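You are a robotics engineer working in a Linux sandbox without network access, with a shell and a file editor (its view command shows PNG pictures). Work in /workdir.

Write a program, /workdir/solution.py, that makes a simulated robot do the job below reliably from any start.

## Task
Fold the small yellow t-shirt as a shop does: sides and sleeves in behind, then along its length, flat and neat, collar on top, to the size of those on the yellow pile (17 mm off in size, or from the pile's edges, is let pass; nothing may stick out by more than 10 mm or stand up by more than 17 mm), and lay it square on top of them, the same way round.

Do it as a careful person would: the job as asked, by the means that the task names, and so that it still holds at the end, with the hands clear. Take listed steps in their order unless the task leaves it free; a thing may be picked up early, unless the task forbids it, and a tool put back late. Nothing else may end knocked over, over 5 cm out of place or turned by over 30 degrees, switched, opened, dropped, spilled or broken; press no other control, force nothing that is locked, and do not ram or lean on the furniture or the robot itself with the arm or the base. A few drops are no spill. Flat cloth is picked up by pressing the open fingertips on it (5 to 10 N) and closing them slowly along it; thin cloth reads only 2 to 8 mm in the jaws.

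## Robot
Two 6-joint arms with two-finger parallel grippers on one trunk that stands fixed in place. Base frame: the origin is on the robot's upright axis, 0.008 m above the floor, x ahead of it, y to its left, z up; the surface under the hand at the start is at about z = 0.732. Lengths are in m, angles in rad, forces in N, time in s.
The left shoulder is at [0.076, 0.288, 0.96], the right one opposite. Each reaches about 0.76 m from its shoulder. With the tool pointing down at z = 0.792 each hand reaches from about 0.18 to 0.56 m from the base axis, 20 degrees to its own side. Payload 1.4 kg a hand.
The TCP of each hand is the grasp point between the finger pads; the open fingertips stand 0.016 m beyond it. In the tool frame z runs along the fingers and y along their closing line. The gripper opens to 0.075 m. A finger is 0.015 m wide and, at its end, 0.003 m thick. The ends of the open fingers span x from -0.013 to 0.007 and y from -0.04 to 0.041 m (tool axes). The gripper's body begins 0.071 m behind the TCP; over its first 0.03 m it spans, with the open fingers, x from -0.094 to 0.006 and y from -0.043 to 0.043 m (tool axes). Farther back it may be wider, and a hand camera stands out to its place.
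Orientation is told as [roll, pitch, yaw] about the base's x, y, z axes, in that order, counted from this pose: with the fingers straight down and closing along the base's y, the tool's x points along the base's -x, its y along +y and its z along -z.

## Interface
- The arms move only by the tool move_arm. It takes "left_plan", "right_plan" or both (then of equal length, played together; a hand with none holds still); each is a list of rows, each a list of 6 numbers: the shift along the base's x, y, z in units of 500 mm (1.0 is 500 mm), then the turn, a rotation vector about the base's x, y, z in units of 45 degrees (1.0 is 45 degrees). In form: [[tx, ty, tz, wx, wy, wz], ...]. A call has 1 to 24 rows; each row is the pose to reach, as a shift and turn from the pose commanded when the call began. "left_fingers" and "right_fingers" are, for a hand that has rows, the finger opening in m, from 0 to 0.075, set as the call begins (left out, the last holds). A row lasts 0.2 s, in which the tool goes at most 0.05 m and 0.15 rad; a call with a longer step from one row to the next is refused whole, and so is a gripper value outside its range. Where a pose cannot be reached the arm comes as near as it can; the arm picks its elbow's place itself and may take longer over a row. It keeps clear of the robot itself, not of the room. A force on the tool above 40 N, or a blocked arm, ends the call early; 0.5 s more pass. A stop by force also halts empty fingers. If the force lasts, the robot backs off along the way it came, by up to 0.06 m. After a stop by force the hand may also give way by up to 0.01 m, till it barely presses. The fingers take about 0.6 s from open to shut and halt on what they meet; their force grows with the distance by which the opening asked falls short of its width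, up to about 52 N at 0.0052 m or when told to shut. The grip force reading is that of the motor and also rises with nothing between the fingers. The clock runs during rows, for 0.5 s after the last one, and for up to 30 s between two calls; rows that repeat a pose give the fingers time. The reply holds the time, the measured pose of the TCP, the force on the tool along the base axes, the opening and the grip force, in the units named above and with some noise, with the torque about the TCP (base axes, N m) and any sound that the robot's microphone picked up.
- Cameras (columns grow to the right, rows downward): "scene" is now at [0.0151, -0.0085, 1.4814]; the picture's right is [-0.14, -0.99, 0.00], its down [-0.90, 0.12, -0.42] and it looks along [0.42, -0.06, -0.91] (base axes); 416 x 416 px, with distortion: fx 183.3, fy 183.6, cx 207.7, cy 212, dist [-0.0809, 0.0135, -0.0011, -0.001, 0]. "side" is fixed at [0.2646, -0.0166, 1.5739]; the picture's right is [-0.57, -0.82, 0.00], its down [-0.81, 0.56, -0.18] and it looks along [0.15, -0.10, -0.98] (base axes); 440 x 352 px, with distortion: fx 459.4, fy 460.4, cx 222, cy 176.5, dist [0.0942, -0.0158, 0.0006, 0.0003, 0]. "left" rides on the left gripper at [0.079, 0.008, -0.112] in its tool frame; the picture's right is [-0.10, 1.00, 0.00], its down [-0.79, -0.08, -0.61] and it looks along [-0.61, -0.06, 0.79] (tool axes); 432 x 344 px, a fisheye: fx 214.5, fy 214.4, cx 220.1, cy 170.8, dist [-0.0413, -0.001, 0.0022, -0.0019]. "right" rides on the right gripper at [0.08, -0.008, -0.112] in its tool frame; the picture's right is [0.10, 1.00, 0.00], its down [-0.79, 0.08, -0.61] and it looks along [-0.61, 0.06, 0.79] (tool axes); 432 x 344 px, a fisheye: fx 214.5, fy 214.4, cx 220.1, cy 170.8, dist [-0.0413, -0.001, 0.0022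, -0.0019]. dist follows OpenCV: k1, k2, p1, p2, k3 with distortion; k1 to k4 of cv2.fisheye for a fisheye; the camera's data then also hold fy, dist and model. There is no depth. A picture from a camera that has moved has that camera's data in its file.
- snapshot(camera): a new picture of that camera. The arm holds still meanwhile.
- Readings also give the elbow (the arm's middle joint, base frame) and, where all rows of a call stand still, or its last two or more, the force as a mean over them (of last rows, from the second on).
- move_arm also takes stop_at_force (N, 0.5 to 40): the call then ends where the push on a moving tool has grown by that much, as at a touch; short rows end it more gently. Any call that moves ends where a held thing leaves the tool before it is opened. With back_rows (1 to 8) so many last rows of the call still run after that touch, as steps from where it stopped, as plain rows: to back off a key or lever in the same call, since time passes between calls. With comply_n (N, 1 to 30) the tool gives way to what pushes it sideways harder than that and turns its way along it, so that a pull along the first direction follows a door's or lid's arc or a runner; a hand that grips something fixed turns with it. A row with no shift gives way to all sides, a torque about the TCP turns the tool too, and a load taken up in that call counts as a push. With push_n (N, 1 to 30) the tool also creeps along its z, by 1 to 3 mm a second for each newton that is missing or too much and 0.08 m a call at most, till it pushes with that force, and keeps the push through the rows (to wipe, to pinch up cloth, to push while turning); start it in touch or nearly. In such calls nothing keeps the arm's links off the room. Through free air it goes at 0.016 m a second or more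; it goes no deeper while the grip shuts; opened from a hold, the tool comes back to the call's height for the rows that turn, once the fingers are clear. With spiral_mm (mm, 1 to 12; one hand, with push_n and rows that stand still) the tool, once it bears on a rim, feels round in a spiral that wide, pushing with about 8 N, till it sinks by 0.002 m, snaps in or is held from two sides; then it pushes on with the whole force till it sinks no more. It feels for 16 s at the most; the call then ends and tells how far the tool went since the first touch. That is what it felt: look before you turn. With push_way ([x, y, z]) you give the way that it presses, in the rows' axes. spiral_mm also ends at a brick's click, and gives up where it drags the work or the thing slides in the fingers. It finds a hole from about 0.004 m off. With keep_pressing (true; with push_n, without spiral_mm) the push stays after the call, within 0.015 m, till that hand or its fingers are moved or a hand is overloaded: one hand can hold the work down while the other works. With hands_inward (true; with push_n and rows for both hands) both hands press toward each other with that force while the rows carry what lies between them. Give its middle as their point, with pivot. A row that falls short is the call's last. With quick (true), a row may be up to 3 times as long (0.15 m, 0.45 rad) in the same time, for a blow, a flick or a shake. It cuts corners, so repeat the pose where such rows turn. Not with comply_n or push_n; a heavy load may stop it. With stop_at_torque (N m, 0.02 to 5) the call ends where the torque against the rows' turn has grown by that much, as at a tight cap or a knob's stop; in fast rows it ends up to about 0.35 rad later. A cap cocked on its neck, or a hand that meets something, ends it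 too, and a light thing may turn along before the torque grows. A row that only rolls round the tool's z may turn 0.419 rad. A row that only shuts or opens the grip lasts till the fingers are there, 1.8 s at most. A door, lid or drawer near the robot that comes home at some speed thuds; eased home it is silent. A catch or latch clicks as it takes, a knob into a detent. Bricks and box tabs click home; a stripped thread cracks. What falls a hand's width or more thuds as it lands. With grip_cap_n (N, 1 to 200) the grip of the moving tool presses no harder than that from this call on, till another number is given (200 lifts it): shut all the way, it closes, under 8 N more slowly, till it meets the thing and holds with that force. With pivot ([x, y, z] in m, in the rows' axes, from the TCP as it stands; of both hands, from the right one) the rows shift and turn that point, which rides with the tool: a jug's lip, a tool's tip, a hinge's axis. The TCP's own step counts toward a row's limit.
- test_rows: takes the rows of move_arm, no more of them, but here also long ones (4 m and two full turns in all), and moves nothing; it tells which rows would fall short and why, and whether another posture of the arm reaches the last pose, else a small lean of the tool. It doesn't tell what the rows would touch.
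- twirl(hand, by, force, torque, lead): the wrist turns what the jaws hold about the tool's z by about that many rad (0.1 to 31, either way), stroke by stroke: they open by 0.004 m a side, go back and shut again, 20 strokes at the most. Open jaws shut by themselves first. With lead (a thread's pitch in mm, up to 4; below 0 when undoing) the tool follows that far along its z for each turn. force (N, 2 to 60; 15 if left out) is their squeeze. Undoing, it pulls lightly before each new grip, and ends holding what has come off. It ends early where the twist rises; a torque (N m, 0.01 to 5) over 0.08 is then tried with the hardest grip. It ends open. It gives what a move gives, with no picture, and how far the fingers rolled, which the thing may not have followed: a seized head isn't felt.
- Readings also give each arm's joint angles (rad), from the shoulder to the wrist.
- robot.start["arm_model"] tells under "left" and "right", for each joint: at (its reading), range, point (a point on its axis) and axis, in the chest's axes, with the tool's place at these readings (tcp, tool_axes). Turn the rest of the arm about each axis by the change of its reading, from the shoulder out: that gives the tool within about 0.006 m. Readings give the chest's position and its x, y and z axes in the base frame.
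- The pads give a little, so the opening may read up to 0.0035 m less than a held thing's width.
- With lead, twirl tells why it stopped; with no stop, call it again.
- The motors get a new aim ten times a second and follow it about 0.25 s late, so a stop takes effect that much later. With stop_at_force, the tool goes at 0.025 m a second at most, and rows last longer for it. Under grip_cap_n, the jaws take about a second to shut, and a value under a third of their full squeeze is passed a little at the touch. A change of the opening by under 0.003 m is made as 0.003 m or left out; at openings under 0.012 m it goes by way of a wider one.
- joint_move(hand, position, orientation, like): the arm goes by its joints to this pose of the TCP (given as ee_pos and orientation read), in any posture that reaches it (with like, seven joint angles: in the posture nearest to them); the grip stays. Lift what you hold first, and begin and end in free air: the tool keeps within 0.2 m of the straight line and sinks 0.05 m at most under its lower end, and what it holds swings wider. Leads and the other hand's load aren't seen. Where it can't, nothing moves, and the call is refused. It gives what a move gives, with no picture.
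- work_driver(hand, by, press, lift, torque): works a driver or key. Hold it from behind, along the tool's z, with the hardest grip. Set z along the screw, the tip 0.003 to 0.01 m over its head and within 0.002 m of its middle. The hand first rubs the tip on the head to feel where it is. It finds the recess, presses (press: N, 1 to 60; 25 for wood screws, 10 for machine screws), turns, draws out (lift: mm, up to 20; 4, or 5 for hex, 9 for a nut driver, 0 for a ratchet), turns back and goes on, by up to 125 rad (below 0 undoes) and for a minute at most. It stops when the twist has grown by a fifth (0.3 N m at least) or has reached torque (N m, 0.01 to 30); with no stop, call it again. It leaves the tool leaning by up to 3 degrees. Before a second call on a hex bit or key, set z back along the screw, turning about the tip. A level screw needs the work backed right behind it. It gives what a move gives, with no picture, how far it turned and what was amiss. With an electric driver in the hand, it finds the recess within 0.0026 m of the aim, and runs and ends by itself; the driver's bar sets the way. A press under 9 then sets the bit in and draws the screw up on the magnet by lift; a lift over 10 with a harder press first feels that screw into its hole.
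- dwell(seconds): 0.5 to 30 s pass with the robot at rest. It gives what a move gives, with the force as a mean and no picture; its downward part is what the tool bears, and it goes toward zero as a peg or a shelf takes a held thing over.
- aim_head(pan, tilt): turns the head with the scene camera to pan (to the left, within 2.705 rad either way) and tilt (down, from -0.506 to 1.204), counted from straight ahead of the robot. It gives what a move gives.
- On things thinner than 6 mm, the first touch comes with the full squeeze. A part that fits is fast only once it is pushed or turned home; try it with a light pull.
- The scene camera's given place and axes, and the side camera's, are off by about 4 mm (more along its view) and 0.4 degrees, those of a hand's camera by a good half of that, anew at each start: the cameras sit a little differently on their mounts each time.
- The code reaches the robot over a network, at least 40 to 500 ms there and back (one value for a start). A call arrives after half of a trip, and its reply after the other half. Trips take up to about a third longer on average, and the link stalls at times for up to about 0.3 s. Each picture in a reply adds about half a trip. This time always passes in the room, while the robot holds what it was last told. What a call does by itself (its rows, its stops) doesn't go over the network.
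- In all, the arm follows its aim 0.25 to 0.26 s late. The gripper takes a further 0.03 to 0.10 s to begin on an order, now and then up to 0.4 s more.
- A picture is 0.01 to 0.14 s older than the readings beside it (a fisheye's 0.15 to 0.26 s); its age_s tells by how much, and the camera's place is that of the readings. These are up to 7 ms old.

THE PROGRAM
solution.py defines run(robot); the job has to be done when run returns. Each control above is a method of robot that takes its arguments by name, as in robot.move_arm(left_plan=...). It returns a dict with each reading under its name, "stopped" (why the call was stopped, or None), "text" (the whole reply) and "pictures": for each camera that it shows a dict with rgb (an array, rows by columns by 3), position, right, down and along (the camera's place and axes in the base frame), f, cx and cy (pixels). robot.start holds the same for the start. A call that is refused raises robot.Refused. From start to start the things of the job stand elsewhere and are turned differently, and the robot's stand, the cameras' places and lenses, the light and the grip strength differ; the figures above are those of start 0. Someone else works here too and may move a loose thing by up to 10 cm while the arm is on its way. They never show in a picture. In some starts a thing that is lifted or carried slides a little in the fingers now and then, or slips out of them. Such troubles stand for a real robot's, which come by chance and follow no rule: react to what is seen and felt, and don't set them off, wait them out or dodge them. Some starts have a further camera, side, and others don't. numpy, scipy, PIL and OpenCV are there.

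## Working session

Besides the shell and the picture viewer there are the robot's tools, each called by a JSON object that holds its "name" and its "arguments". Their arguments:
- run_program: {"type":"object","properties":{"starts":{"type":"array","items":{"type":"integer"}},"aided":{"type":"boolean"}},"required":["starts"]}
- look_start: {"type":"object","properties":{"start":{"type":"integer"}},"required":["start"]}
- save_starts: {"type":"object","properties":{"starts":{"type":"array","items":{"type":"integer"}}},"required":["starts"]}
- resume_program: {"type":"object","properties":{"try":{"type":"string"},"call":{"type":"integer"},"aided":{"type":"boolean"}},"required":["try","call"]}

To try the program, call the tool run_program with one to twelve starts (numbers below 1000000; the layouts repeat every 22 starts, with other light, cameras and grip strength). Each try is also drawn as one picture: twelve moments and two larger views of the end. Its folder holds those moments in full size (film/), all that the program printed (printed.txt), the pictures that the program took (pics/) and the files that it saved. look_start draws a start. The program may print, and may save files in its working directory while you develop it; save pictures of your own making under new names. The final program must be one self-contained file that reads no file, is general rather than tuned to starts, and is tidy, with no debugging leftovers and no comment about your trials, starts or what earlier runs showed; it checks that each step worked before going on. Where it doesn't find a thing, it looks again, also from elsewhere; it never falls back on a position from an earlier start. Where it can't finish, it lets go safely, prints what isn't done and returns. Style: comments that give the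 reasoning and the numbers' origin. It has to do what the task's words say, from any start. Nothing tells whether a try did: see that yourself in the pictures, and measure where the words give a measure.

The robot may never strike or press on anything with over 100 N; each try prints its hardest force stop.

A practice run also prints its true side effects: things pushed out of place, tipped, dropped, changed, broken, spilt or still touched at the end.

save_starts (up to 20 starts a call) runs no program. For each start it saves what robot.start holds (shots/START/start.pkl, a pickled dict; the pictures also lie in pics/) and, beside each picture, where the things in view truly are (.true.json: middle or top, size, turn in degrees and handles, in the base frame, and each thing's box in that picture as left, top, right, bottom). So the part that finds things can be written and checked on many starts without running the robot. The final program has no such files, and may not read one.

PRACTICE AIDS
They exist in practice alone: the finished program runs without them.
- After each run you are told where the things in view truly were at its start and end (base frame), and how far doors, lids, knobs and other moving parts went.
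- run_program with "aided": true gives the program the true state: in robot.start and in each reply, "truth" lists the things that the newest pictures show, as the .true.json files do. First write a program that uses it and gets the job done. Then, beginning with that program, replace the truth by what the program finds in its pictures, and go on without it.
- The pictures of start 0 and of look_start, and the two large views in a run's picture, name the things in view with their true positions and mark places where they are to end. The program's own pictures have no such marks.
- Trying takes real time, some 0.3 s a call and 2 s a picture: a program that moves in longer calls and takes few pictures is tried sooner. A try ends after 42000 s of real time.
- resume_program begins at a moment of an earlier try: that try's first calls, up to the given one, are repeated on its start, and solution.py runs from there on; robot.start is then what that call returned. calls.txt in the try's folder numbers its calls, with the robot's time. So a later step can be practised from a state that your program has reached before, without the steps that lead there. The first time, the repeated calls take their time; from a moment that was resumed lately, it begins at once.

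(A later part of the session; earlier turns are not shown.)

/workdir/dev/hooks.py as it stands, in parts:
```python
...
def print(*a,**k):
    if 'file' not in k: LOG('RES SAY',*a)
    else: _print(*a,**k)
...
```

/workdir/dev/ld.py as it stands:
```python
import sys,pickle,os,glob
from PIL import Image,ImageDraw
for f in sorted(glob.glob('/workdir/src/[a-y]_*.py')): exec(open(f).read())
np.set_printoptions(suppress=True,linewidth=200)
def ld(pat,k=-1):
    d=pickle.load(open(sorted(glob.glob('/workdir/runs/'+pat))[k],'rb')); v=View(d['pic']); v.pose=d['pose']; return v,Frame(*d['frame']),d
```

{"name": "run_program", "arguments": {"starts": [2211,2212,2213,2214,2215,2216,2217,2218,2219,2220,2221,2232]}}

```text
start 2211: the program ran to its end; ended at 309 s after 176 calls; force stops 0; side effects: none; picture: runs/058_start2211/film.png
truly, at the start (base frame, m): small yellow t-shirt middle [0.441, -0.026, 0.735], its own corners (two of the hem, then the upper outer ends) [[0.208, -0.191, 0.735], [0.211, 0.142, 0.735], [0.558, 0.225, 0.736], [0.554, -0.279, 0.736]], the middle of its top edge [0.644, -0.028, 0.735], 100% lying open; folded yellow t-shirt middle [0.302, -0.443, 0.764], turned -85.0 degrees; folded yellow t-shirt middle [0.314, -0.433, 0.743], turned -88.0 degrees
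truly, at the end (base frame, m): small yellow t-shirt middle [0.297, -0.441, 0.787], its own corners (two of the hem, then the upper outer ends) [[0.375, -0.386, 0.779], [0.376, -0.485, 0.78], [0.307, -0.435, 0.779], [0.349, -0.483, 0.795]], the middle of its top edge [0.407, -0.438, 0.776], 27% lying open; folded yellow t-shirt middle [0.302, -0.443, 0.764], turned -85.0 degrees; folded yellow t-shirt middle [0.314, -0.433, 0.743], turned -88.0 degrees
The shirt measures 181 x 215 mm, those of the pile 181 x 218 mm; its edges are within 7 mm of theirs.
Done.

start 2212: the program ran to its end; ended at 304 s after 192 calls; force stops 0; side effects: none; picture: runs/058_start2212/film.png
truly, at the start (base frame, m): small yellow t-shirt middle [0.52, -0.101, 0.748], its own corners (two of the hem, then the upper outer ends) [[0.285, -0.263, 0.748], [0.292, 0.07, 0.748], [0.64, 0.149, 0.749], [0.629, -0.355, 0.748]], the middle of its top edge [0.723, -0.105, 0.747], 100% lying open; folded yellow t-shirt middle [0.384, -0.537, 0.777], turned -82.0 degrees; folded yellow t-shirt middle [0.394, -0.53, 0.756], turned -85.0 degrees
truly, at the end (base frame, m): small yellow t-shirt middle [0.375, -0.541, 0.799], its own corners (two of the hem, then the upper outer ends) [[0.452, -0.485, 0.792], [0.463, -0.567, 0.798], [0.401, -0.49, 0.8], [0.426, -0.574, 0.801]], the middle of its top edge [0.487, -0.523, 0.789], 27% lying open; folded yellow t-shirt middle [0.384, -0.537, 0.777], turned -82.0 degrees; folded yellow t-shirt middle [0.394, -0.53, 0.756], turned -85.0 degrees
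The shirt measures 182 x 217 mm, those of the pile 181 x 218 mm; its edges are within 4 mm of theirs.
Done.

start 2213: the program ran to its end; ended at 324 s after 206 calls; force stops 0; side effects: none; picture: runs/058_start2213/film.png
truly, at the start (base frame, m): small yellow t-shirt middle [0.483, -0.062, 0.733], its own corners (two of the hem, then the upper outer ends) [[0.211, -0.15, 0.733], [0.313, 0.167, 0.733], [0.669, 0.144, 0.734], [0.515, -0.337, 0.734]], the middle of its top edge [0.676, -0.124, 0.733], 100% lying open; folded yellow t-shirt middle [0.396, -0.555, 0.762], turned -128.0 degrees; folded yellow t-shirt middle [0.405, -0.553, 0.741], turned -131.0 degrees
truly, at the end (base frame, m): small yellow t-shirt middle [0.384, -0.541, 0.784], its own corners (two of the hem, then the upper outer ends) [[0.46, -0.589, 0.78], [0.39, -0.635, 0.778], [0.437, -0.532, 0.782], [0.401, -0.601, 0.785]], the middle of its top edge [0.475, -0.611, 0.774], 29% lying open; folded yellow t-shirt middle [0.396, -0.555, 0.762], turned -128.0 degrees; folded yellow t-shirt middle [0.405, -0.553, 0.741], turned -131.0 degrees
The shirt measures 189 x 223 mm, those of the pile 181 x 218 mm; its edges are within 10 mm of theirs.
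Done.

start 2214: the program ran to its end; ended at 347 s after 203 calls; force stops 0; side effects: none; picture: runs/058_start2214/film.png
truly, at the start (base frame, m): small yellow t-shirt middle [0.523, -0.033, 0.748], its own corners (two of the hem, then the upper outer ends) [[0.318, -0.232, 0.748], [0.269, 0.098, 0.748], [0.599, 0.233, 0.749], [0.673, -0.266, 0.749]], the middle of its top edge [0.723, -0.003, 0.748], 100% lying open; folded yellow t-shirt middle [0.543, -0.463, 0.777], turned -81.0 degrees; folded yellow t-shirt middle [0.554, -0.451, 0.756], turned -84.0 degrees
truly, at the end (base frame, m): small yellow t-shirt middle [0.528, -0.468, 0.8], its own corners (two of the hem, then the upper outer ends) [[0.609, -0.433, 0.795], [0.607, -0.499, 0.793], [0.567, -0.415, 0.797], [0.584, -0.501, 0.807]], the middle of its top edge [0.642, -0.446, 0.789], 28% lying open
The shirt measures 184 x 222 mm, those of the pile 181 x 218 mm; its edges are within 9 mm of theirs.
Done.

start 2215: the program ran to its end; ended at 316 s after 205 calls; force stops 0; side effects: none; picture: runs/058_start2215/film.png
truly, at the start (base frame, m): small yellow t-shirt middle [0.507, -0.111, 0.744], its own corners (two of the hem, then the upper outer ends) [[0.248, -0.232, 0.743], [0.31, 0.096, 0.744], [0.667, 0.115, 0.744], [0.572, -0.381, 0.744]], the middle of its top edge [0.706, -0.149, 0.743], 100% lying open; folded yellow t-shirt middle [0.356, -0.585, 0.773], turned -126.0 degrees; folded yellow t-shirt middle [0.365, -0.582, 0.752], turned -129.0 degrees
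truly, at the end (base frame, m): small yellow t-shirt middle [0.342, -0.579, 0.796], its own corners (two of the hem, then the upper outer ends) [[0.409, -0.632, 0.791], [0.354, -0.666, 0.788], [0.33, -0.587, 0.789], [0.365, -0.636, 0.805]], the middle of its top edge [0.433, -0.642, 0.785], 28% lying open; folded yellow t-shirt middle [0.356, -0.585, 0.773], turned -126.0 degrees; folded yellow t-shirt middle [0.365, -0.582, 0.752], turned -129.0 degrees
The shirt measures 187 x 214 mm, those of the pile 181 x 218 mm; its edges are within 11 mm of theirs.
Done.

start 2216: the program ran to its end; ended at 325 s after 175 calls; force stops 0; side effects: none; picture: runs/058_start2216/film.png
truly, at the start (base frame, m): small yellow t-shirt middle [0.437, 0.083, 0.752], its own corners (two of the hem, then the upper outer ends) [[0.175, -0.031, 0.751], [0.246, 0.295, 0.751], [0.603, 0.305, 0.752], [0.495, -0.188, 0.752]], the middle of its top edge [0.635, 0.039, 0.751], 100% lying open; folded yellow t-shirt middle [0.365, -0.341, 0.78], turned -96.0 degrees; folded yellow t-shirt middle [0.375, -0.345, 0.759], turned -99.0 degrees
truly, at the end (base frame, m): small yellow t-shirt middle [0.355, -0.342, 0.803], its own corners (two of the hem, then the upper outer ends) [[0.442, -0.354, 0.798], [0.439, -0.381, 0.798], [0.352, -0.339, 0.796], [0.405, -0.383, 0.811]], the middle of its top edge [0.463, -0.352, 0.793], 27% lying open; folded yellow t-shirt middle [0.365, -0.341, 0.78], turned -96.0 degrees; folded yellow t-shirt middle [0.375, -0.345, 0.759], turned -99.0 degrees
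The shirt measures 186 x 212 mm, those of the pile 181 x 218 mm; its edges are within 7 mm of theirs.
Done.

start 2217: the program ran to its end; ended at 370 s after 211 calls; force stops 0; side effects: none; picture: runs/058_start2217/film.png
truly, at the start (base frame, m): small yellow t-shirt middle [0.464, 0.092, 0.746], its own corners (two of the hem, then the upper outer ends) [[0.219, -0.054, 0.746], [0.247, 0.277, 0.746], [0.6, 0.333, 0.747], [0.557, -0.169, 0.747]], the middle of its top edge [0.666, 0.075, 0.745], 100% lying open; folded yellow t-shirt middle [0.488, -0.367, 0.775], turned -89.0 degrees; folded yellow t-shirt middle [0.498, -0.367, 0.754], turned -91.0 degrees
truly, at the end (base frame, m): small yellow t-shirt middle [0.474, -0.367, 0.797], its own corners (two of the hem, then the upper outer ends) [[0.547, -0.318, 0.79], [0.541, -0.402, 0.79], [0.485, -0.352, 0.79], [0.524, -0.397, 0.799]], the middle of its top edge [0.59, -0.37, 0.787], 28% lying open
The shirt measures 185 x 224 mm, those of the pile 181 x 218 mm; its edges are within 10 mm of theirs.
Done.

start 2218: the program ran to its end; ended at 331 s after 193 calls; force stops 0; side effects: none; picture: runs/058_start2218/film.png
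truly, at the start (base frame, m): small yellow t-shirt middle [0.495, 0.086, 0.734], its own corners (two of the hem, then the upper outer ends) [[0.294, -0.116, 0.733], [0.239, 0.212, 0.734], [0.566, 0.354, 0.735], [0.65, -0.144, 0.734]], the middle of its top edge [0.695, 0.12, 0.733], 100% lying open; folded yellow t-shirt middle [0.407, -0.403, 0.763], turned -73.0 degrees; folded yellow t-shirt middle [0.417, -0.391, 0.741], turned -75.0 degrees
truly, at the end (base frame, m): small yellow t-shirt middle [0.397, -0.405, 0.785], its own corners (two of the hem, then the upper outer ends) [[0.464, -0.347, 0.779], [0.48, -0.43, 0.778], [0.405, -0.358, 0.782], [0.45, -0.428, 0.788]], the middle of its top edge [0.507, -0.371, 0.775], 28% lying open; folded yellow t-shirt middle [0.407, -0.403, 0.763], turned -73.0 degrees
The shirt measures 183 x 217 mm, those of the pile 181 x 218 mm; its edges are within 3 mm of theirs.
Done.

start 2219: the program ran to its end; ended at 282 s after 189 calls; force stops 0; side effects: none; picture: runs/058_start2219/film.png
truly, at the start (base frame, m): small yellow t-shirt middle [0.449, -0.004, 0.737], its own corners (two of the hem, then the upper outer ends) [[0.207, -0.155, 0.737], [0.229, 0.178, 0.737], [0.58, 0.24, 0.738], [0.546, -0.263, 0.738]], the middle of its top edge [0.651, -0.017, 0.737], 100% lying open; folded yellow t-shirt middle [0.341, -0.481, 0.766], turned -123.0 degrees; folded yellow t-shirt middle [0.351, -0.478, 0.745], turned -126.0 degrees
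truly, at the end (base frame, m): small yellow t-shirt middle [0.332, -0.478, 0.789], its own corners (two of the hem, then the upper outer ends) [[0.406, -0.515, 0.784], [0.358, -0.564, 0.782], [0.343, -0.47, 0.784], [0.353, -0.542, 0.796]], the middle of its top edge [0.427, -0.541, 0.778], 28% lying open; folded yellow t-shirt middle [0.341, -0.481, 0.766], turned -123.0 degrees; folded yellow t-shirt middle [0.351, -0.478, 0.745], turned -126.0 degrees
The shirt measures 181 x 222 mm, those of the pile 181 x 218 mm; its edges are within 6 mm of theirs.
Done.

start 2220: the program ran to its end; ended at 370 s after 194 calls; force stops 0; side effects: none; picture: runs/058_start2220/film.png
truly, at the start (base frame, m): small yellow t-shirt middle [0.46, 0.221, 0.751], its own corners (two of the hem, then the upper outer ends) [[0.242, 0.037, 0.751], [0.217, 0.369, 0.751], [0.555, 0.482, 0.752], [0.594, -0.021, 0.752]], the middle of its top edge [0.662, 0.237, 0.751], 100% lying open; folded yellow t-shirt middle [0.497, -0.31, 0.78], turned -80.0 degrees; folded yellow t-shirt middle [0.507, -0.305, 0.759], turned -83.0 degrees
truly, at the end (base frame, m): small yellow t-shirt middle [0.487, -0.312, 0.802], its own corners (two of the hem, then the upper outer ends) [[0.579, -0.272, 0.798], [0.574, -0.358, 0.795], [0.504, -0.27, 0.799], [0.538, -0.34, 0.802]], the middle of its top edge [0.593, -0.284, 0.803], 27% lying open
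The shirt measures 182 x 221 mm, those of the pile 181 x 218 mm; its edges are within 4 mm of theirs.
Done.

start 2221: the program ran to its end; ended at 306 s after 188 calls; force stops 0; side effects: none; picture: runs/058_start2221/film.png
truly, at the start (base frame, m): small yellow t-shirt middle [0.482, 0.057, 0.749], its own corners (two of the hem, then the upper outer ends) [[0.211, -0.032, 0.748], [0.311, 0.286, 0.749], [0.667, 0.264, 0.749], [0.516, -0.218, 0.749]], the middle of its top edge [0.675, -0.004, 0.748], 100% lying open; folded yellow t-shirt middle [0.343, -0.442, 0.778], turned -98.0 degrees; folded yellow t-shirt middle [0.353, -0.441, 0.756], turned -101.0 degrees
truly, at the end (base frame, m): small yellow t-shirt middle [0.34, -0.436, 0.801], its own corners (two of the hem, then the upper outer ends) [[0.42, -0.415, 0.794], [0.411, -0.494, 0.794], [0.386, -0.392, 0.803], [0.384, -0.463, 0.798]], the middle of its top edge [0.449, -0.45, 0.79], 27% lying open; folded yellow t-shirt middle [0.343, -0.442, 0.778], turned -98.0 degrees; folded yellow t-shirt middle [0.353, -0.441, 0.756], turned -101.0 degrees
The shirt measures 183 x 217 mm, those of the pile 181 x 218 mm; its edges are within 8 mm of theirs.
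Done.

start 2232: the program ran to its end; ended at 348 s after 201 calls; force stops 0; side effects: none; picture: runs/058_start2232/film.png
truly, at the start (base frame, m): small yellow t-shirt middle [0.538, 0.174, 0.743], its own corners (two of the hem, then the upper outer ends) [[0.399, -0.075, 0.743], [0.258, 0.227, 0.743], [0.535, 0.451, 0.744], [0.749, -0.007, 0.744]], the middle of its top edge [0.722, 0.259, 0.743], 100% lying open; folded yellow t-shirt middle [0.432, -0.294, 0.772], turned -81.0 degrees; folded yellow t-shirt middle [0.441, -0.29, 0.751], turned -83.0 degrees
truly, at the end (base frame, m): small yellow t-shirt middle [0.424, -0.294, 0.796], its own corners (two of the hem, then the upper outer ends) [[0.496, -0.25, 0.787], [0.506, -0.328, 0.788], [0.438, -0.248, 0.801], [0.481, -0.332, 0.802]], the middle of its top edge [0.536, -0.275, 0.784], 27% lying open
The shirt measures 180 x 214 mm, those of the pile 181 x 218 mm; its edges are within 4 mm of theirs.
Done.
```

```bash
cd /workdir && cp solution.py solution_058.py && python3 dev/clean.py 058 | grep -v '^packet' | cut -c1-4,32- && python3 dev/steer.py 058
```

```text
22111 | du   3 dv  -1 yaw -1.5 | size 215 x 167/194 (before 221 x 172/185 slant 0.50 emb [-7  1]) emb [-9 -3] off 7
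22129 | du  -1 dv  -3 yaw  0.4 | size 217 x 174/190 (before 225 x 173/190 slant 0.45 emb [-7  3]) emb [-11  -2] off 4
2213.2 | du  -7 dv   5 yaw -0.7 | size 223 x 182/196 (before 225 x 185/200 slant 0.36 emb [-8  9]) emb [-9  2] off 10
22145 | du  -3 dv  -5 yaw  1.4 | size 222 x 172/195 (before 226 x 176/189 slant 0.39 emb [-8 -1]) emb [-10  -3] off 9
2215.3 | du  -7 dv  -2 yaw -1.5 | size 214 x 173/200 (before 223 x 177/200 slant 0.38 emb [-8  2]) emb [-7  1] off 11
22168 | du  -2 dv  -2 yaw  1.0 | size 212 x 175/197 (before 215 x 175/198 slant 0.45 emb [-7  3]) emb [-10   1] off 7
22175 | du  -3 dv  -2 yaw -2.6 | size 224 x 175/196 (before 221 x 177/190 slant 0.45 emb [ 0 -2]) emb [-4 -1] off 10
22185 | du  -2 dv  -0 yaw  0.3 | size 217 x 179/186 (before 226 x 177/187 slant 0.47 emb [-5 -1]) emb [-5 -4] off 3
2219.1 | du   0 dv  -3 yaw -1.4 | size 222 x 168/194 (before 224 x 172/192 slant 0.41 emb [-3  1]) emb [-6 -1] off 6
22208 | du   0 dv   0 yaw  1.3 | size 221 x 171/192 (before 219 x 175/201 slant 0.40 emb [-9  3]) emb [-14  -2] off 4
22210 | du   4 dv   2 yaw  2.0 | size 217 x 171/194 (before 217 x 172/189 slant 0.43 emb [-4  0]) emb [-8 -4] off 8
22329 | du   1 dv  -1 yaw -0.7 | size 214 x 169/192 (before 213 x 171/187 slant 0.45 emb [-7  2]) emb [-9  0] off 4
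058_start2211  96:-34/-12  69:-20/ -5  41:-32/-15  12:-11/ -7  -6:  1/ -1 | emb  -3  -4 -3.7 out   1  -3 -1.5 y0 -2.7
058_start2212 100:-34/  1  78:-60/-18  51:-61/-27  18:-25/-10   7:-19/ -7  -3:-19/ -7 -10: -1/  0 | emb  -8  -3 -1.7 out  -2  -2  0.4 y0 -3.7
058_start2213  91:-26/  7  73:-73/-23  47:-68/-28  17:-45/-21   6:  2/ -3  -4: 40/ 17  -9:  3/  4 -11:  8/  7 | emb  -7   4 -2.0 out  -2   8 -0.7 y0 1.6
058_start2214  96:-24/  0  73:-46/-18  44:-39/-17  14:-26/-12  -5:-26/-11 -11:  5/  4 | emb  -9  -2  2.1 out  -6  -2  1.4 y0 -2.4
058_start2215  95:-30/  3  76:-66/-23  47:-51/-22  17:-25/-12   7: -4/ -4  -6: 19/  8  -7: -1/  1 | emb  -6   2 -3.5 out  -7   3 -1.5 y0 -4.0
058_start2216  95:-33/  4  77:-73/-28  45:-40/-18  18:-17/ -6   5:-20/ -7  -5:-28/-11  -8:  3/  2 | emb  -6   0 -2.1 out  -3  -0  1.0 y0 -2.9
058_start2217 102:-31/  8  76:-75/-21  56:-80/-31  25:-61/-30   3: 13/  3  -5: 35/ 13  -8: -0/  3  -9: 10/  6  -8:  5/  4 | emb  -7   3 -4.3 out  -4   1 -2.6 y0 -7.5
058_start2218 102:-30/ -3  80:-42/-20  45: -3/ -4  16: 16/  6   6:  9/  3  -7: -0/ -0  -8:  5/  1 | emb  -4  -1 -2.4 out  -2   1  0.3 y0 -3.8
058_start2219  96:-32/ -1  71:-54/-22  38:-23/-10  10: -7/ -2  -5:-12/ -5  -9: -1/ -1 | emb  -5  -2 -1.9 out  -1  -2 -1.4 y0 -2.1
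058_start2220  92:-29/  6  74:-76/-28  46:-53/-23  15:-25/ -9   7:-22/ -8  -5:-20/ -8 -10:  3/  2 | emb  -7   0 -0.2 out   0   0  1.3 y0 4.9
058_start2221  98:-34/-11  71:-21/ -8  42:-20/-11  11: 11/  6  -4: -2/ -1 | emb  -1  -2 -1.3 out   5  -1  2.0 y0 -3.4
058_start2232  93:-28/  2  73:-64/-25  41:-36/-15  13:-10/ -5  -5:  1/  0 | emb  -2  -1 -3.3 out   0  -1 -0.7 y0 -4.7
```

View /tmp/a.png

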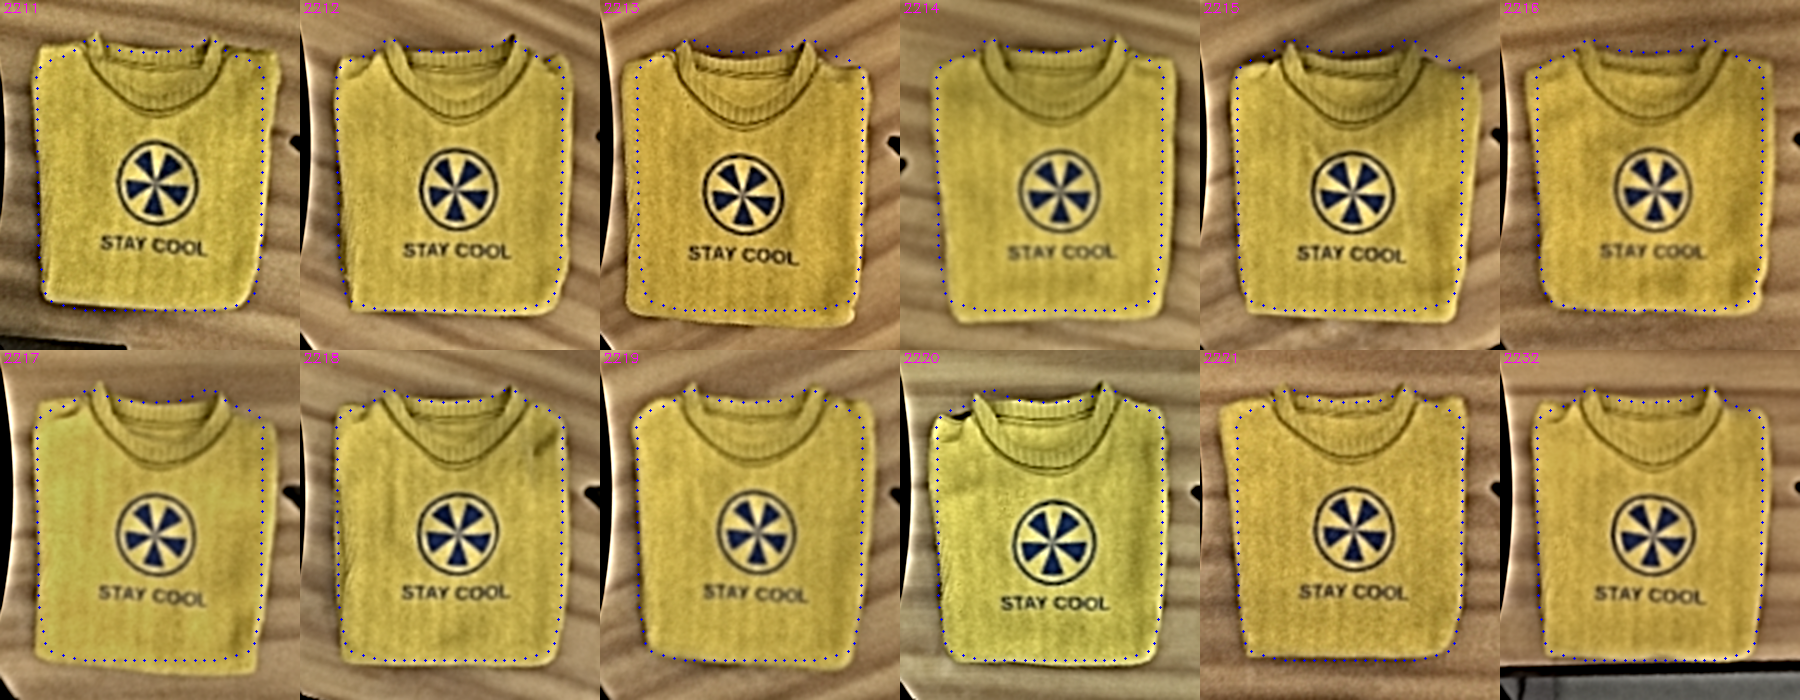

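{"name": "run_program", "arguments": {"starts": [48400,110023,176046,242069,330092,418115,506138,594161,682184,770207,858233,946262]}}

```text
start 48400: the program ran to its end; ended at 349 s after 200 calls; force stops 0; side effects: none; picture: runs/059_start48400/film.png
truly, at the start (base frame, m): small yellow t-shirt middle [0.489, -0.038, 0.746], its own corners (two of the hem, then the upper outer ends) [[0.285, -0.237, 0.746], [0.235, 0.092, 0.746], [0.564, 0.229, 0.747], [0.641, -0.27, 0.747]], the middle of its top edge [0.689, -0.007, 0.745], 100% lying open; folded yellow t-shirt middle [0.349, -0.512, 0.775], turned -117.0 degrees; folded yellow t-shirt middle [0.358, -0.51, 0.754], turned -119.0 degrees
truly, at the end (base frame, m): small yellow t-shirt middle [0.342, -0.51, 0.797], its own corners (two of the hem, then the upper outer ends) [[0.422, -0.525, 0.791], [0.399, -0.573, 0.797], [0.399, -0.486, 0.795], [0.355, -0.58, 0.802]], the middle of its top edge [0.443, -0.573, 0.787], 28% lying open; folded yellow t-shirt middle [0.349, -0.512, 0.775], turned -117.0 degrees; folded yellow t-shirt middle [0.358, -0.51, 0.754], turned -119.0 degrees
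The shirt measures 181 x 220 mm, those of the pile 181 x 218 mm; its edges are within 10 mm of theirs.
Done.

start 110023: the program ran to its end; ended at 372 s after 207 calls; force stops 0; side effects: none; picture: runs/059_start110023/film.png
truly, at the start (base frame, m): small yellow t-shirt middle [0.501, 0.154, 0.747], its own corners (two of the hem, then the upper outer ends) [[0.296, -0.044, 0.746], [0.248, 0.285, 0.747], [0.578, 0.42, 0.747], [0.651, -0.079, 0.747]], the middle of its top edge [0.702, 0.183, 0.746], 100% lying open; folded yellow t-shirt middle [0.5, -0.231, 0.776], turned -101.0 degrees; folded yellow t-shirt middle [0.508, -0.226, 0.755], turned -104.0 degrees
truly, at the end (base frame, m): small yellow t-shirt middle [0.491, -0.234, 0.799], its own corners (two of the hem, then the upper outer ends) [[0.58, -0.246, 0.794], [0.553, -0.295, 0.791], [0.489, -0.23, 0.791], [0.529, -0.279, 0.8]], the middle of its top edge [0.603, -0.25, 0.788], 27% lying open
The shirt measures 182 x 216 mm, those of the pile 181 x 218 mm; its edges are within 8 mm of theirs.
Done.

start 176046: the program ran to its end; ended at 341 s after 194 calls; force stops 0; side effects: none; picture: runs/059_start176046/film.png
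truly, at the start (base frame, m): small yellow t-shirt middle [0.496, 0.045, 0.746], its own corners (two of the hem, then the upper outer ends) [[0.252, -0.105, 0.746], [0.276, 0.227, 0.746], [0.628, 0.288, 0.747], [0.592, -0.215, 0.747]], the middle of its top edge [0.698, 0.03, 0.746], 100% lying open; folded yellow t-shirt middle [0.414, -0.427, 0.775], turned -99.0 degrees; folded yellow t-shirt middle [0.424, -0.427, 0.754], turned -101.0 degrees
truly, at the end (base frame, m): small yellow t-shirt middle [0.399, -0.425, 0.798], its own corners (two of the hem, then the upper outer ends) [[0.483, -0.414, 0.792], [0.455, -0.484, 0.79], [0.44, -0.381, 0.794], [0.446, -0.478, 0.806]], the middle of its top edge [0.514, -0.448, 0.787], 28% lying open; folded yellow t-shirt middle [0.414, -0.427, 0.775], turned -99.0 degrees; folded yellow t-shirt middle [0.424, -0.427, 0.754], turned -101.0 degrees
The shirt measures 183 x 223 mm, those of the pile 181 x 218 mm; its edges are within 9 mm of theirs.
Done.

start 242069: the program ran to its end; ended at 329 s after 194 calls; force stops 0; side effects: none; picture: runs/059_start242069/film.png
truly, at the start (base frame, m): small yellow t-shirt middle [0.476, 0.031, 0.739], its own corners (two of the hem, then the upper outer ends) [[0.241, -0.131, 0.738], [0.247, 0.202, 0.739], [0.595, 0.281, 0.739], [0.586, -0.223, 0.739]], the middle of its top edge [0.678, 0.028, 0.738], 100% lying open; folded yellow t-shirt middle [0.375, -0.425, 0.768], turned -81.0 degrees; folded yellow t-shirt middle [0.386, -0.413, 0.747], turned -83.0 degrees
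truly, at the end (base frame, m): small yellow t-shirt middle [0.363, -0.429, 0.791], its own corners (two of the hem, then the upper outer ends) [[0.442, -0.398, 0.784], [0.441, -0.465, 0.784], [0.363, -0.422, 0.783], [0.414, -0.469, 0.8]], the middle of its top edge [0.474, -0.411, 0.78], 27% lying open; folded yellow t-shirt middle [0.375, -0.425, 0.768], turned -81.0 degrees; folded yellow t-shirt middle [0.386, -0.413, 0.747], turned -83.0 degrees
The shirt measures 182 x 217 mm, those of the pile 181 x 218 mm; its edges are within 7 mm of theirs.
Done.

start 330092: the program ran to its end; ended at 270 s after 171 calls; force stops 0; side effects: none; picture: runs/059_start330092/film.png
truly, at the start (base frame, m): small yellow t-shirt middle [0.431, -0.02, 0.741], its own corners (two of the hem, then the upper outer ends) [[0.196, -0.182, 0.74], [0.203, 0.151, 0.741], [0.55, 0.229, 0.741], [0.54, -0.275, 0.741]], the middle of its top edge [0.634, -0.025, 0.74], 100% lying open; folded yellow t-shirt middle [0.369, -0.49, 0.77], turned -87.0 degrees; folded yellow t-shirt middle [0.381, -0.483, 0.748], turned -90.0 degrees
truly, at the end (base frame, m): small yellow t-shirt middle [0.355, -0.486, 0.792], its own corners (two of the hem, then the upper outer ends) [[0.424, -0.447, 0.786], [0.423, -0.521, 0.785], [0.385, -0.46, 0.785], [0.412, -0.52, 0.799]], the middle of its top edge [0.474, -0.486, 0.782], 29% lying open; folded yellow t-shirt middle [0.369, -0.491, 0.77], turned -87.0 degrees; folded yellow t-shirt middle [0.381, -0.483, 0.748], turned -90.0 degrees
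The shirt measures 189 x 224 mm, those of the pile 181 x 218 mm; its edges are within 7 mm of theirs.
Done.

start 418115: the program ran to its end; ended at 318 s after 192 calls; force stops 0; side effects: none; picture: runs/059_start418115/film.png
truly, at the start (base frame, m): small yellow t-shirt middle [0.449, -0.039, 0.747], its own corners (two of the hem, then the upper outer ends) [[0.208, -0.193, 0.747], [0.226, 0.139, 0.747], [0.576, 0.207, 0.748], [0.55, -0.297, 0.748]], the middle of its top edge [0.651, -0.05, 0.747], 100% lying open; folded yellow t-shirt middle [0.436, -0.504, 0.776], turned -74.0 degrees; folded yellow t-shirt middle [0.446, -0.493, 0.755], turned -77.0 degrees
truly, at the end (base frame, m): small yellow t-shirt middle [0.425, -0.511, 0.799], its own corners (two of the hem, then the upper outer ends) [[0.495, -0.458, 0.793], [0.5, -0.538, 0.791], [0.435, -0.484, 0.796], [0.487, -0.536, 0.806]], the middle of its top edge [0.535, -0.491, 0.788], 27% lying open; folded yellow t-shirt middle [0.436, -0.504, 0.776], turned -74.0 degrees; folded yellow t-shirt middle [0.446, -0.493, 0.755], turned -77.0 degrees
The shirt measures 185 x 218 mm, those of the pile 181 x 218 mm; its edges are within 15 mm of theirs.
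Done.

start 506138: the program ran to its end; ended at 441 s after 213 calls; force stops 0; side effects: none; picture: runs/059_start506138/film.png
truly, at the start (base frame, m): small yellow t-shirt middle [0.57, 0.146, 0.735], its own corners (two of the hem, then the upper outer ends) [[0.367, -0.055, 0.735], [0.315, 0.274, 0.735], [0.643, 0.413, 0.736], [0.722, -0.085, 0.736]], the middle of its top edge [0.77, 0.178, 0.735], 100% lying open; folded yellow t-shirt middle [0.572, -0.308, 0.764], turned -70.0 degrees; folded yellow t-shirt middle [0.581, -0.294, 0.743], turned -72.0 degrees
truly, at the end (base frame, m): small yellow t-shirt middle [0.56, -0.309, 0.786], its own corners (two of the hem, then the upper outer ends) [[0.63, -0.239, 0.78], [0.654, -0.337, 0.779], [0.574, -0.253, 0.786], [0.613, -0.317, 0.784]], the middle of its top edge [0.655, -0.259, 0.783], 27% lying open
The shirt measures 183 x 217 mm, those of the pile 181 x 218 mm; its edges are within 10 mm of theirs.
Done.

start 594161: the program ran to its end; ended at 317 s after 193 calls; force stops 0; side effects: none; picture: runs/059_start594161/film.png
truly, at the start (base frame, m): small yellow t-shirt middle [0.46, 0.137, 0.736], its own corners (two of the hem, then the upper outer ends) [[0.234, -0.038, 0.735], [0.222, 0.295, 0.735], [0.564, 0.394, 0.736], [0.584, -0.11, 0.736]], the middle of its top edge [0.662, 0.145, 0.735], 100% lying open; folded yellow t-shirt middle [0.431, -0.325, 0.764], turned -55.0 degrees; folded yellow t-shirt middle [0.437, -0.315, 0.743], turned -57.0 degrees
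truly, at the end (base frame, m): small yellow t-shirt middle [0.42, -0.331, 0.788], its own corners (two of the hem, then the upper outer ends) [[0.463, -0.251, 0.781], [0.51, -0.319, 0.78], [0.419, -0.322, 0.779], [0.486, -0.34, 0.797]], the middle of its top edge [0.507, -0.266, 0.776], 27% lying open
The shirt measures 178 x 215 mm, those of the pile 181 x 218 mm; its edges are within 11 mm of theirs.
Done.

start 682184: the program ran to its end; ended at 285 s after 180 calls; force stops 0; side effects: none; picture: runs/059_start682184/film.png
truly, at the start (base frame, m): small yellow t-shirt middle [0.475, 0.029, 0.744], its own corners (two of the hem, then the upper outer ends) [[0.229, -0.115, 0.744], [0.26, 0.217, 0.744], [0.612, 0.27, 0.745], [0.566, -0.232, 0.745]], the middle of its top edge [0.677, 0.011, 0.743], 100% lying open; folded yellow t-shirt middle [0.346, -0.423, 0.773], turned -86.0 degrees; folded yellow t-shirt middle [0.358, -0.412, 0.752], turned -88.0 degrees
truly, at the end (base frame, m): small yellow t-shirt middle [0.344, -0.42, 0.796], its own corners (two of the hem, then the upper outer ends) [[0.429, -0.401, 0.79], [0.418, -0.47, 0.789], [0.373, -0.376, 0.793], [0.4, -0.456, 0.802]], the middle of its top edge [0.454, -0.408, 0.787], 27% lying open; folded yellow t-shirt middle [0.345, -0.423, 0.773], turned -86.0 degrees; folded yellow t-shirt middle [0.358, -0.412, 0.752], turned -88.0 degrees
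The shirt measures 182 x 215 mm, those of the pile 181 x 218 mm; its edges are within 7 mm of theirs.
Done.

start 770207: the program ran to its end; ended at 267 s after 182 calls; force stops 0; side effects: none; picture: runs/059_start770207/film.png
truly, at the start (base frame, m): small yellow t-shirt middle [0.408, 0.053, 0.737], its own corners (two of the hem, then the upper outer ends) [[0.171, -0.105, 0.736], [0.183, 0.227, 0.736], [0.532, 0.301, 0.737], [0.513, -0.204, 0.738]], the middle of its top edge [0.611, 0.045, 0.736], 100% lying open; folded yellow t-shirt middle [0.388, -0.402, 0.766], turned -98.0 degrees; folded yellow t-shirt middle [0.398, -0.404, 0.744], turned -101.0 degrees
truly, at the end (base frame, m): small yellow t-shirt middle [0.376, -0.404, 0.789], its own corners (two of the hem, then the upper outer ends) [[0.477, -0.374, 0.782], [0.451, -0.475, 0.782], [0.356, -0.413, 0.781], [0.416, -0.438, 0.796]], the middle of its top edge [0.483, -0.409, 0.787], 26% lying open; folded yellow t-shirt middle [0.388, -0.402, 0.766], turned -98.0 degrees; folded yellow t-shirt middle [0.398, -0.404, 0.744], turned -101.0 degrees
The shirt measures 185 x 210 mm, those of the pile 181 x 218 mm; its edges are within 9 mm of theirs.
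Done.

start 858233: the program ran to its end; ended at 383 s after 220 calls; force stops 0; side effects: none; picture: runs/059_start858233/film.png
truly, at the start (base frame, m): small yellow t-shirt middle [0.483, -0.062, 0.748], its own corners (two of the hem, then the upper outer ends) [[0.211, -0.15, 0.748], [0.313, 0.167, 0.748], [0.669, 0.144, 0.749], [0.515, -0.337, 0.749]], the middle of its top edge [0.676, -0.124, 0.748], 100% lying open; folded yellow t-shirt middle [0.396, -0.555, 0.777], turned -128.0 degrees; folded yellow t-shirt middle [0.405, -0.553, 0.756], turned -131.0 degrees
truly, at the end (base frame, m): small yellow t-shirt middle [0.379, -0.562, 0.8], its own corners (two of the hem, then the upper outer ends) [[0.469, -0.58, 0.793], [0.385, -0.657, 0.792], [0.388, -0.56, 0.792], [0.4, -0.623, 0.806]], the middle of its top edge [0.463, -0.632, 0.789], 28% lying open; folded yellow t-shirt middle [0.396, -0.555, 0.777], turned -129.0 degrees; folded yellow t-shirt middle [0.405, -0.553, 0.756], turned -131.0 degrees
A pinch missed; looking again.
The shirt measures 197 x 211 mm, those of the pile 181 x 218 mm; its edges are within 25 mm of theirs.
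Not done: laying the shirt square on the pile (its size or its place is farther off than is let pass).

start 946262: the program ran to its end; ended at 314 s after 197 calls; force stops 0; side effects: none; picture: runs/059_start946262/film.png
truly, at the start (base frame, m): small yellow t-shirt middle [0.461, 0.221, 0.748], its own corners (two of the hem, then the upper outer ends) [[0.242, 0.037, 0.748], [0.217, 0.369, 0.748], [0.555, 0.482, 0.749], [0.594, -0.022, 0.749]], the middle of its top edge [0.662, 0.237, 0.747], 100% lying open; folded yellow t-shirt middle [0.497, -0.31, 0.777], turned -80.0 degrees; folded yellow t-shirt middle [0.506, -0.305, 0.756], turned -83.0 degrees
truly, at the end (base frame, m): small yellow t-shirt middle [0.479, -0.316, 0.8], its own corners (two of the hem, then the upper outer ends) [[0.547, -0.255, 0.793], [0.553, -0.369, 0.793], [0.487, -0.312, 0.792], [0.535, -0.341, 0.802]], the middle of its top edge [0.592, -0.302, 0.789], 28% lying open
The shirt measures 185 x 219 mm, those of the pile 181 x 218 mm; its edges are within 12 mm of theirs.
Done.
```

```bash
cd /workdir && python3 dev/clean.py 059 | grep -v '^packet' | sed 's/pile.*| du/du/' && python3 dev/steer.py 059 | cut -c10-
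```

```text
48400 du   3 dv  -4 yaw -2.9 | size 220 x 175/187 (before 226 x 178/185 slant 0.41 emb [-2  2]) emb [-5  1] off 10
110023 du  -0 dv  -4 yaw -1.9 | size 216 x 174/191 (before 216 x 167/191 slant 0.33 emb [-3  4]) emb [-7  0] off 8
176046 du  -5 dv  -3 yaw -0.8 | size 223 x 175/190 (before 228 x 169/186 slant 0.46 emb [-2 -7]) emb [ -5 -10] off 9
242069 du  -3 dv  -3 yaw -1.7 | size 217 x 175/189 (before 222 x 171/182 slant 0.46 emb [-4  1]) emb [-7 -1] off 7
330092 du  -1 dv   2 yaw  0.2 | size 224 x 185/192 (before 229 x 176/195 slant 0.46 emb [-1 -1]) emb [-3 -3] off 7
418115 du  -4 dv  -6 yaw -4.0 | size 218 x 171/198 (before 222 x 170/189 slant 0.47 emb [-6 -1]) emb [-8 -5] off 15
506138 du  -3 dv   5 yaw  2.6 | size 217 x 167/199 (before 220 x 179/199 slant 0.40 emb [-11   2]) emb [-14  -3] off 10
594161 du  -5 dv  -1 yaw  2.4 | size 215 x 173/183 (before 222 x 171/174 slant 0.46 emb [-12   1]) emb [-9 -4] off 10
682184 du   5 dv   1 yaw  0.1 | size 215 x 170/195 (before 219 x 171/194 slant 0.48 emb [-5  4]) emb [-10   0] off 7
770207 du  -5 dv  -2 yaw  0.4 | size 210 x 173/198 (before 211 x 171/196 slant 0.43 emb [-13   3]) emb [-12   2] off 9
858233 du  -3 dv -13 yaw -2.7 | size 211 x 188/206 (before 215 x 177/198 slant 0.43 emb [-4  5]) emb [-4 -1] off 25
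946262 du  -9 dv  -6 yaw -2.2 | size 219 x 175/196 (before 222 x 175/192 slant 0.42 emb [-3 -2]) emb [-5 -4] off 13
48400  91:-31/  6  75:-80/-28  43:-61/-27  12:-19/ -9  -7:  3/  1  -9: -3/  0 | emb  -4  -4 -8.4 out  -1  -5 -2.9 y0 -3.0
110023  92:-30/ 22  93:-102/-27  68:-103/-35  40:-104/-44  13:-66/-30  -7:-14/ -7 -12: -3/ -1 | emb  -9  -3 -2.4 out  -3  -3 -1.9 y0 1.6
176046  98:-28/  9  91:-81/-27  55:-60/-26  18:-27/-12   7:-17/ -8  -4:-17/ -7 -11:  4/  1 | emb -11   1 -8.1 out  -6   2 -0.8 y0 -4.3
242069 103:-33/ -9  74:-24/ -8  45:-14/ -7  17:  8/  3   5:  8/  3  -6: 12/  5 -10: -2/  2 | emb  -8   0 -3.3 out  -4  -1 -1.7 y0 -3.5
330092 104:-31/  7  87:-69/-19  59:-67/-27  25:-36/-18   4: 10/  4  -4:  4/  3 | emb  -2   2 -6.7 out   1   2  0.2 y0 -11.3
418115  99:-31/ -8  74:-28/ -7  47:-37/-16  16:-20/-11   4: 13/  3  -6: 31/ 12  -9: -2/  1 -10:  7/  1 -10: -1/  1 -10:  5/  1 | emb -10  -2 -9.3 out  -7  -2 -4.0 y0 -4.2
506138  97:-28/  6  80:-69/-23  52:-58/-28  19: -0/  8  13:-78/-31   6:-81/-36  -8:  3/  4 | emb  -5   3  7.6 out   1   5  2.6 y0 3.5
594161 104:-33/ -2  78:-49/-17  50:-31/-12  22:-14/ -5   8: -9/ -2  -8: -6/ -1 | emb  -6  -3 -3.6 out  -5   3  2.4 y0 -4.5
682184  95:-33/ -1  74:-60/-25  42:-26/-12  13: -6/ -3  -6: -4/ -2  -7:  2/ -0 | emb  -2  -3 -3.9 out   5  -3  0.1 y0 -2.2
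770207  96:-34/ -2  74:-59/-22  45:-43/-19  16:-20/ -8   7: -7/ -3  -6: -6/ -1  -7:  1/  1 | emb  -5   0 -1.6 out  -5   1  0.4 y0 -4.4
858233 105:-25/ 18  93:-86/-15  78:-110/-33  58:-125/-52  26:-104/-54 -12: 31/ -2 -18:-15/-14 -19: -0/-11 -18: -8/-13 | emb -14 -12 -3.4 out -11  -7 -2.7 y0 -5.4
946262 100:-28/  7  80:-69/-23  52:-56/-25  20:-22/-11   7:  3/ -1  -8: 27/ 11 -11: -3/  1 -12:  5/  3 | emb -13   0 -6.3 out -10   1 -2.2 y0 -5.4
```

View /tmp/a.png

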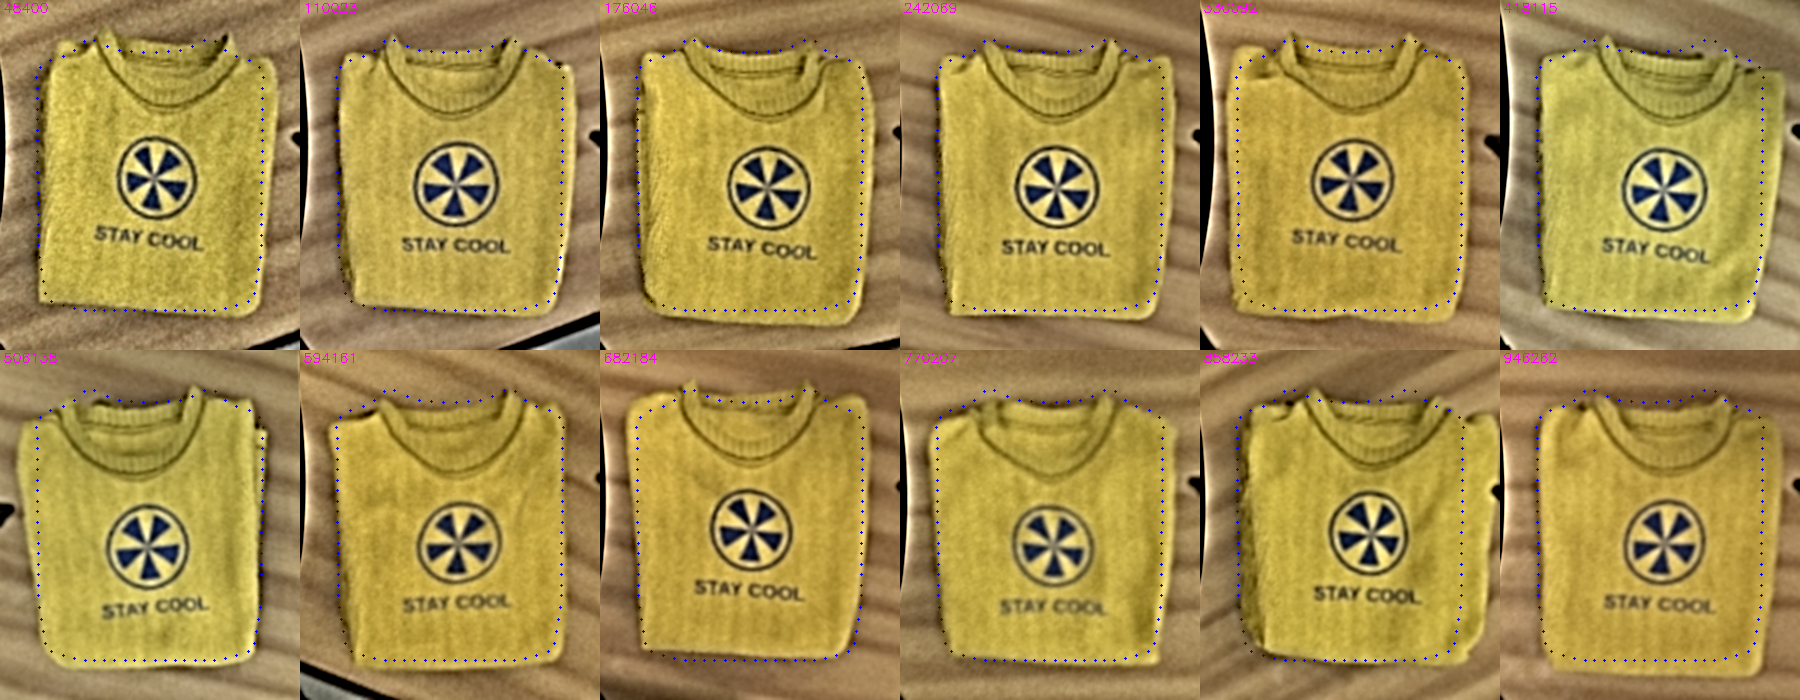

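```bash
cd /workdir && python3 dev/steer.py 059 058 057 055 050 >/dev/null; cat > dev/s6.py <<'EOF'
exec(open('/workdir/dev/ld.py').read())
D=pickle.load(open('/tmp/steer.pkl','rb'))
for o in D:
    if '858233' in o['name'] or '418115' in o['name']:
        R=o['rows']; b=np.linalg.norm(R[:,4:6]-R[:,:2]+o['arm']*1e3,axis=1); print((o['arm']*1e3).round()); print(np.c_[R,b].round().astype(int))
X=[]
for o in D:
    R=o['rows']; x,y,t=o['start']; t=np.radians(t); ax=np.array([x+100*(np.cos(t)-1),y+100*np.sin(t)]); ss={'050':0,'055':10}.get(o['name'][:3],5)
    a=R[0,5]+100*(R[0,5]-R[0,1])/113; head=np.arctan2(ax[1]-ss,ax[0]); X.append([int(o['name'][:3]),int(o['name'].split('start')[1])%22,*ax,np.degrees(t),np.degrees(head),a,a-ss-115*np.sin(head),o['arm'][1]*1e3,np.degrees(o['P'].yaw)])
X=np.array(X); X=X[X[:,0]>50]; X=X[X[:,6].argsort()]; print(X[list(range(8))+list(range(-14,0))].round().astype(int)); print(np.corrcoef(X[:,2:].T)[4:6].round(2), X.mean(0).round(1), X.std(0).round(1))
EOF
python3 dev/s6.py
```

```text
bash: 22721 Killed                     python3 dev/steer.py 059 058 057 055 050 > /dev/null
Traceback (most recent call last):
  File "/workdir/dev/s6.py", line 2, in <module>
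    D=pickle.load(open('/tmp/steer.pkl','rb'))
EOFError: Ran out of input
```

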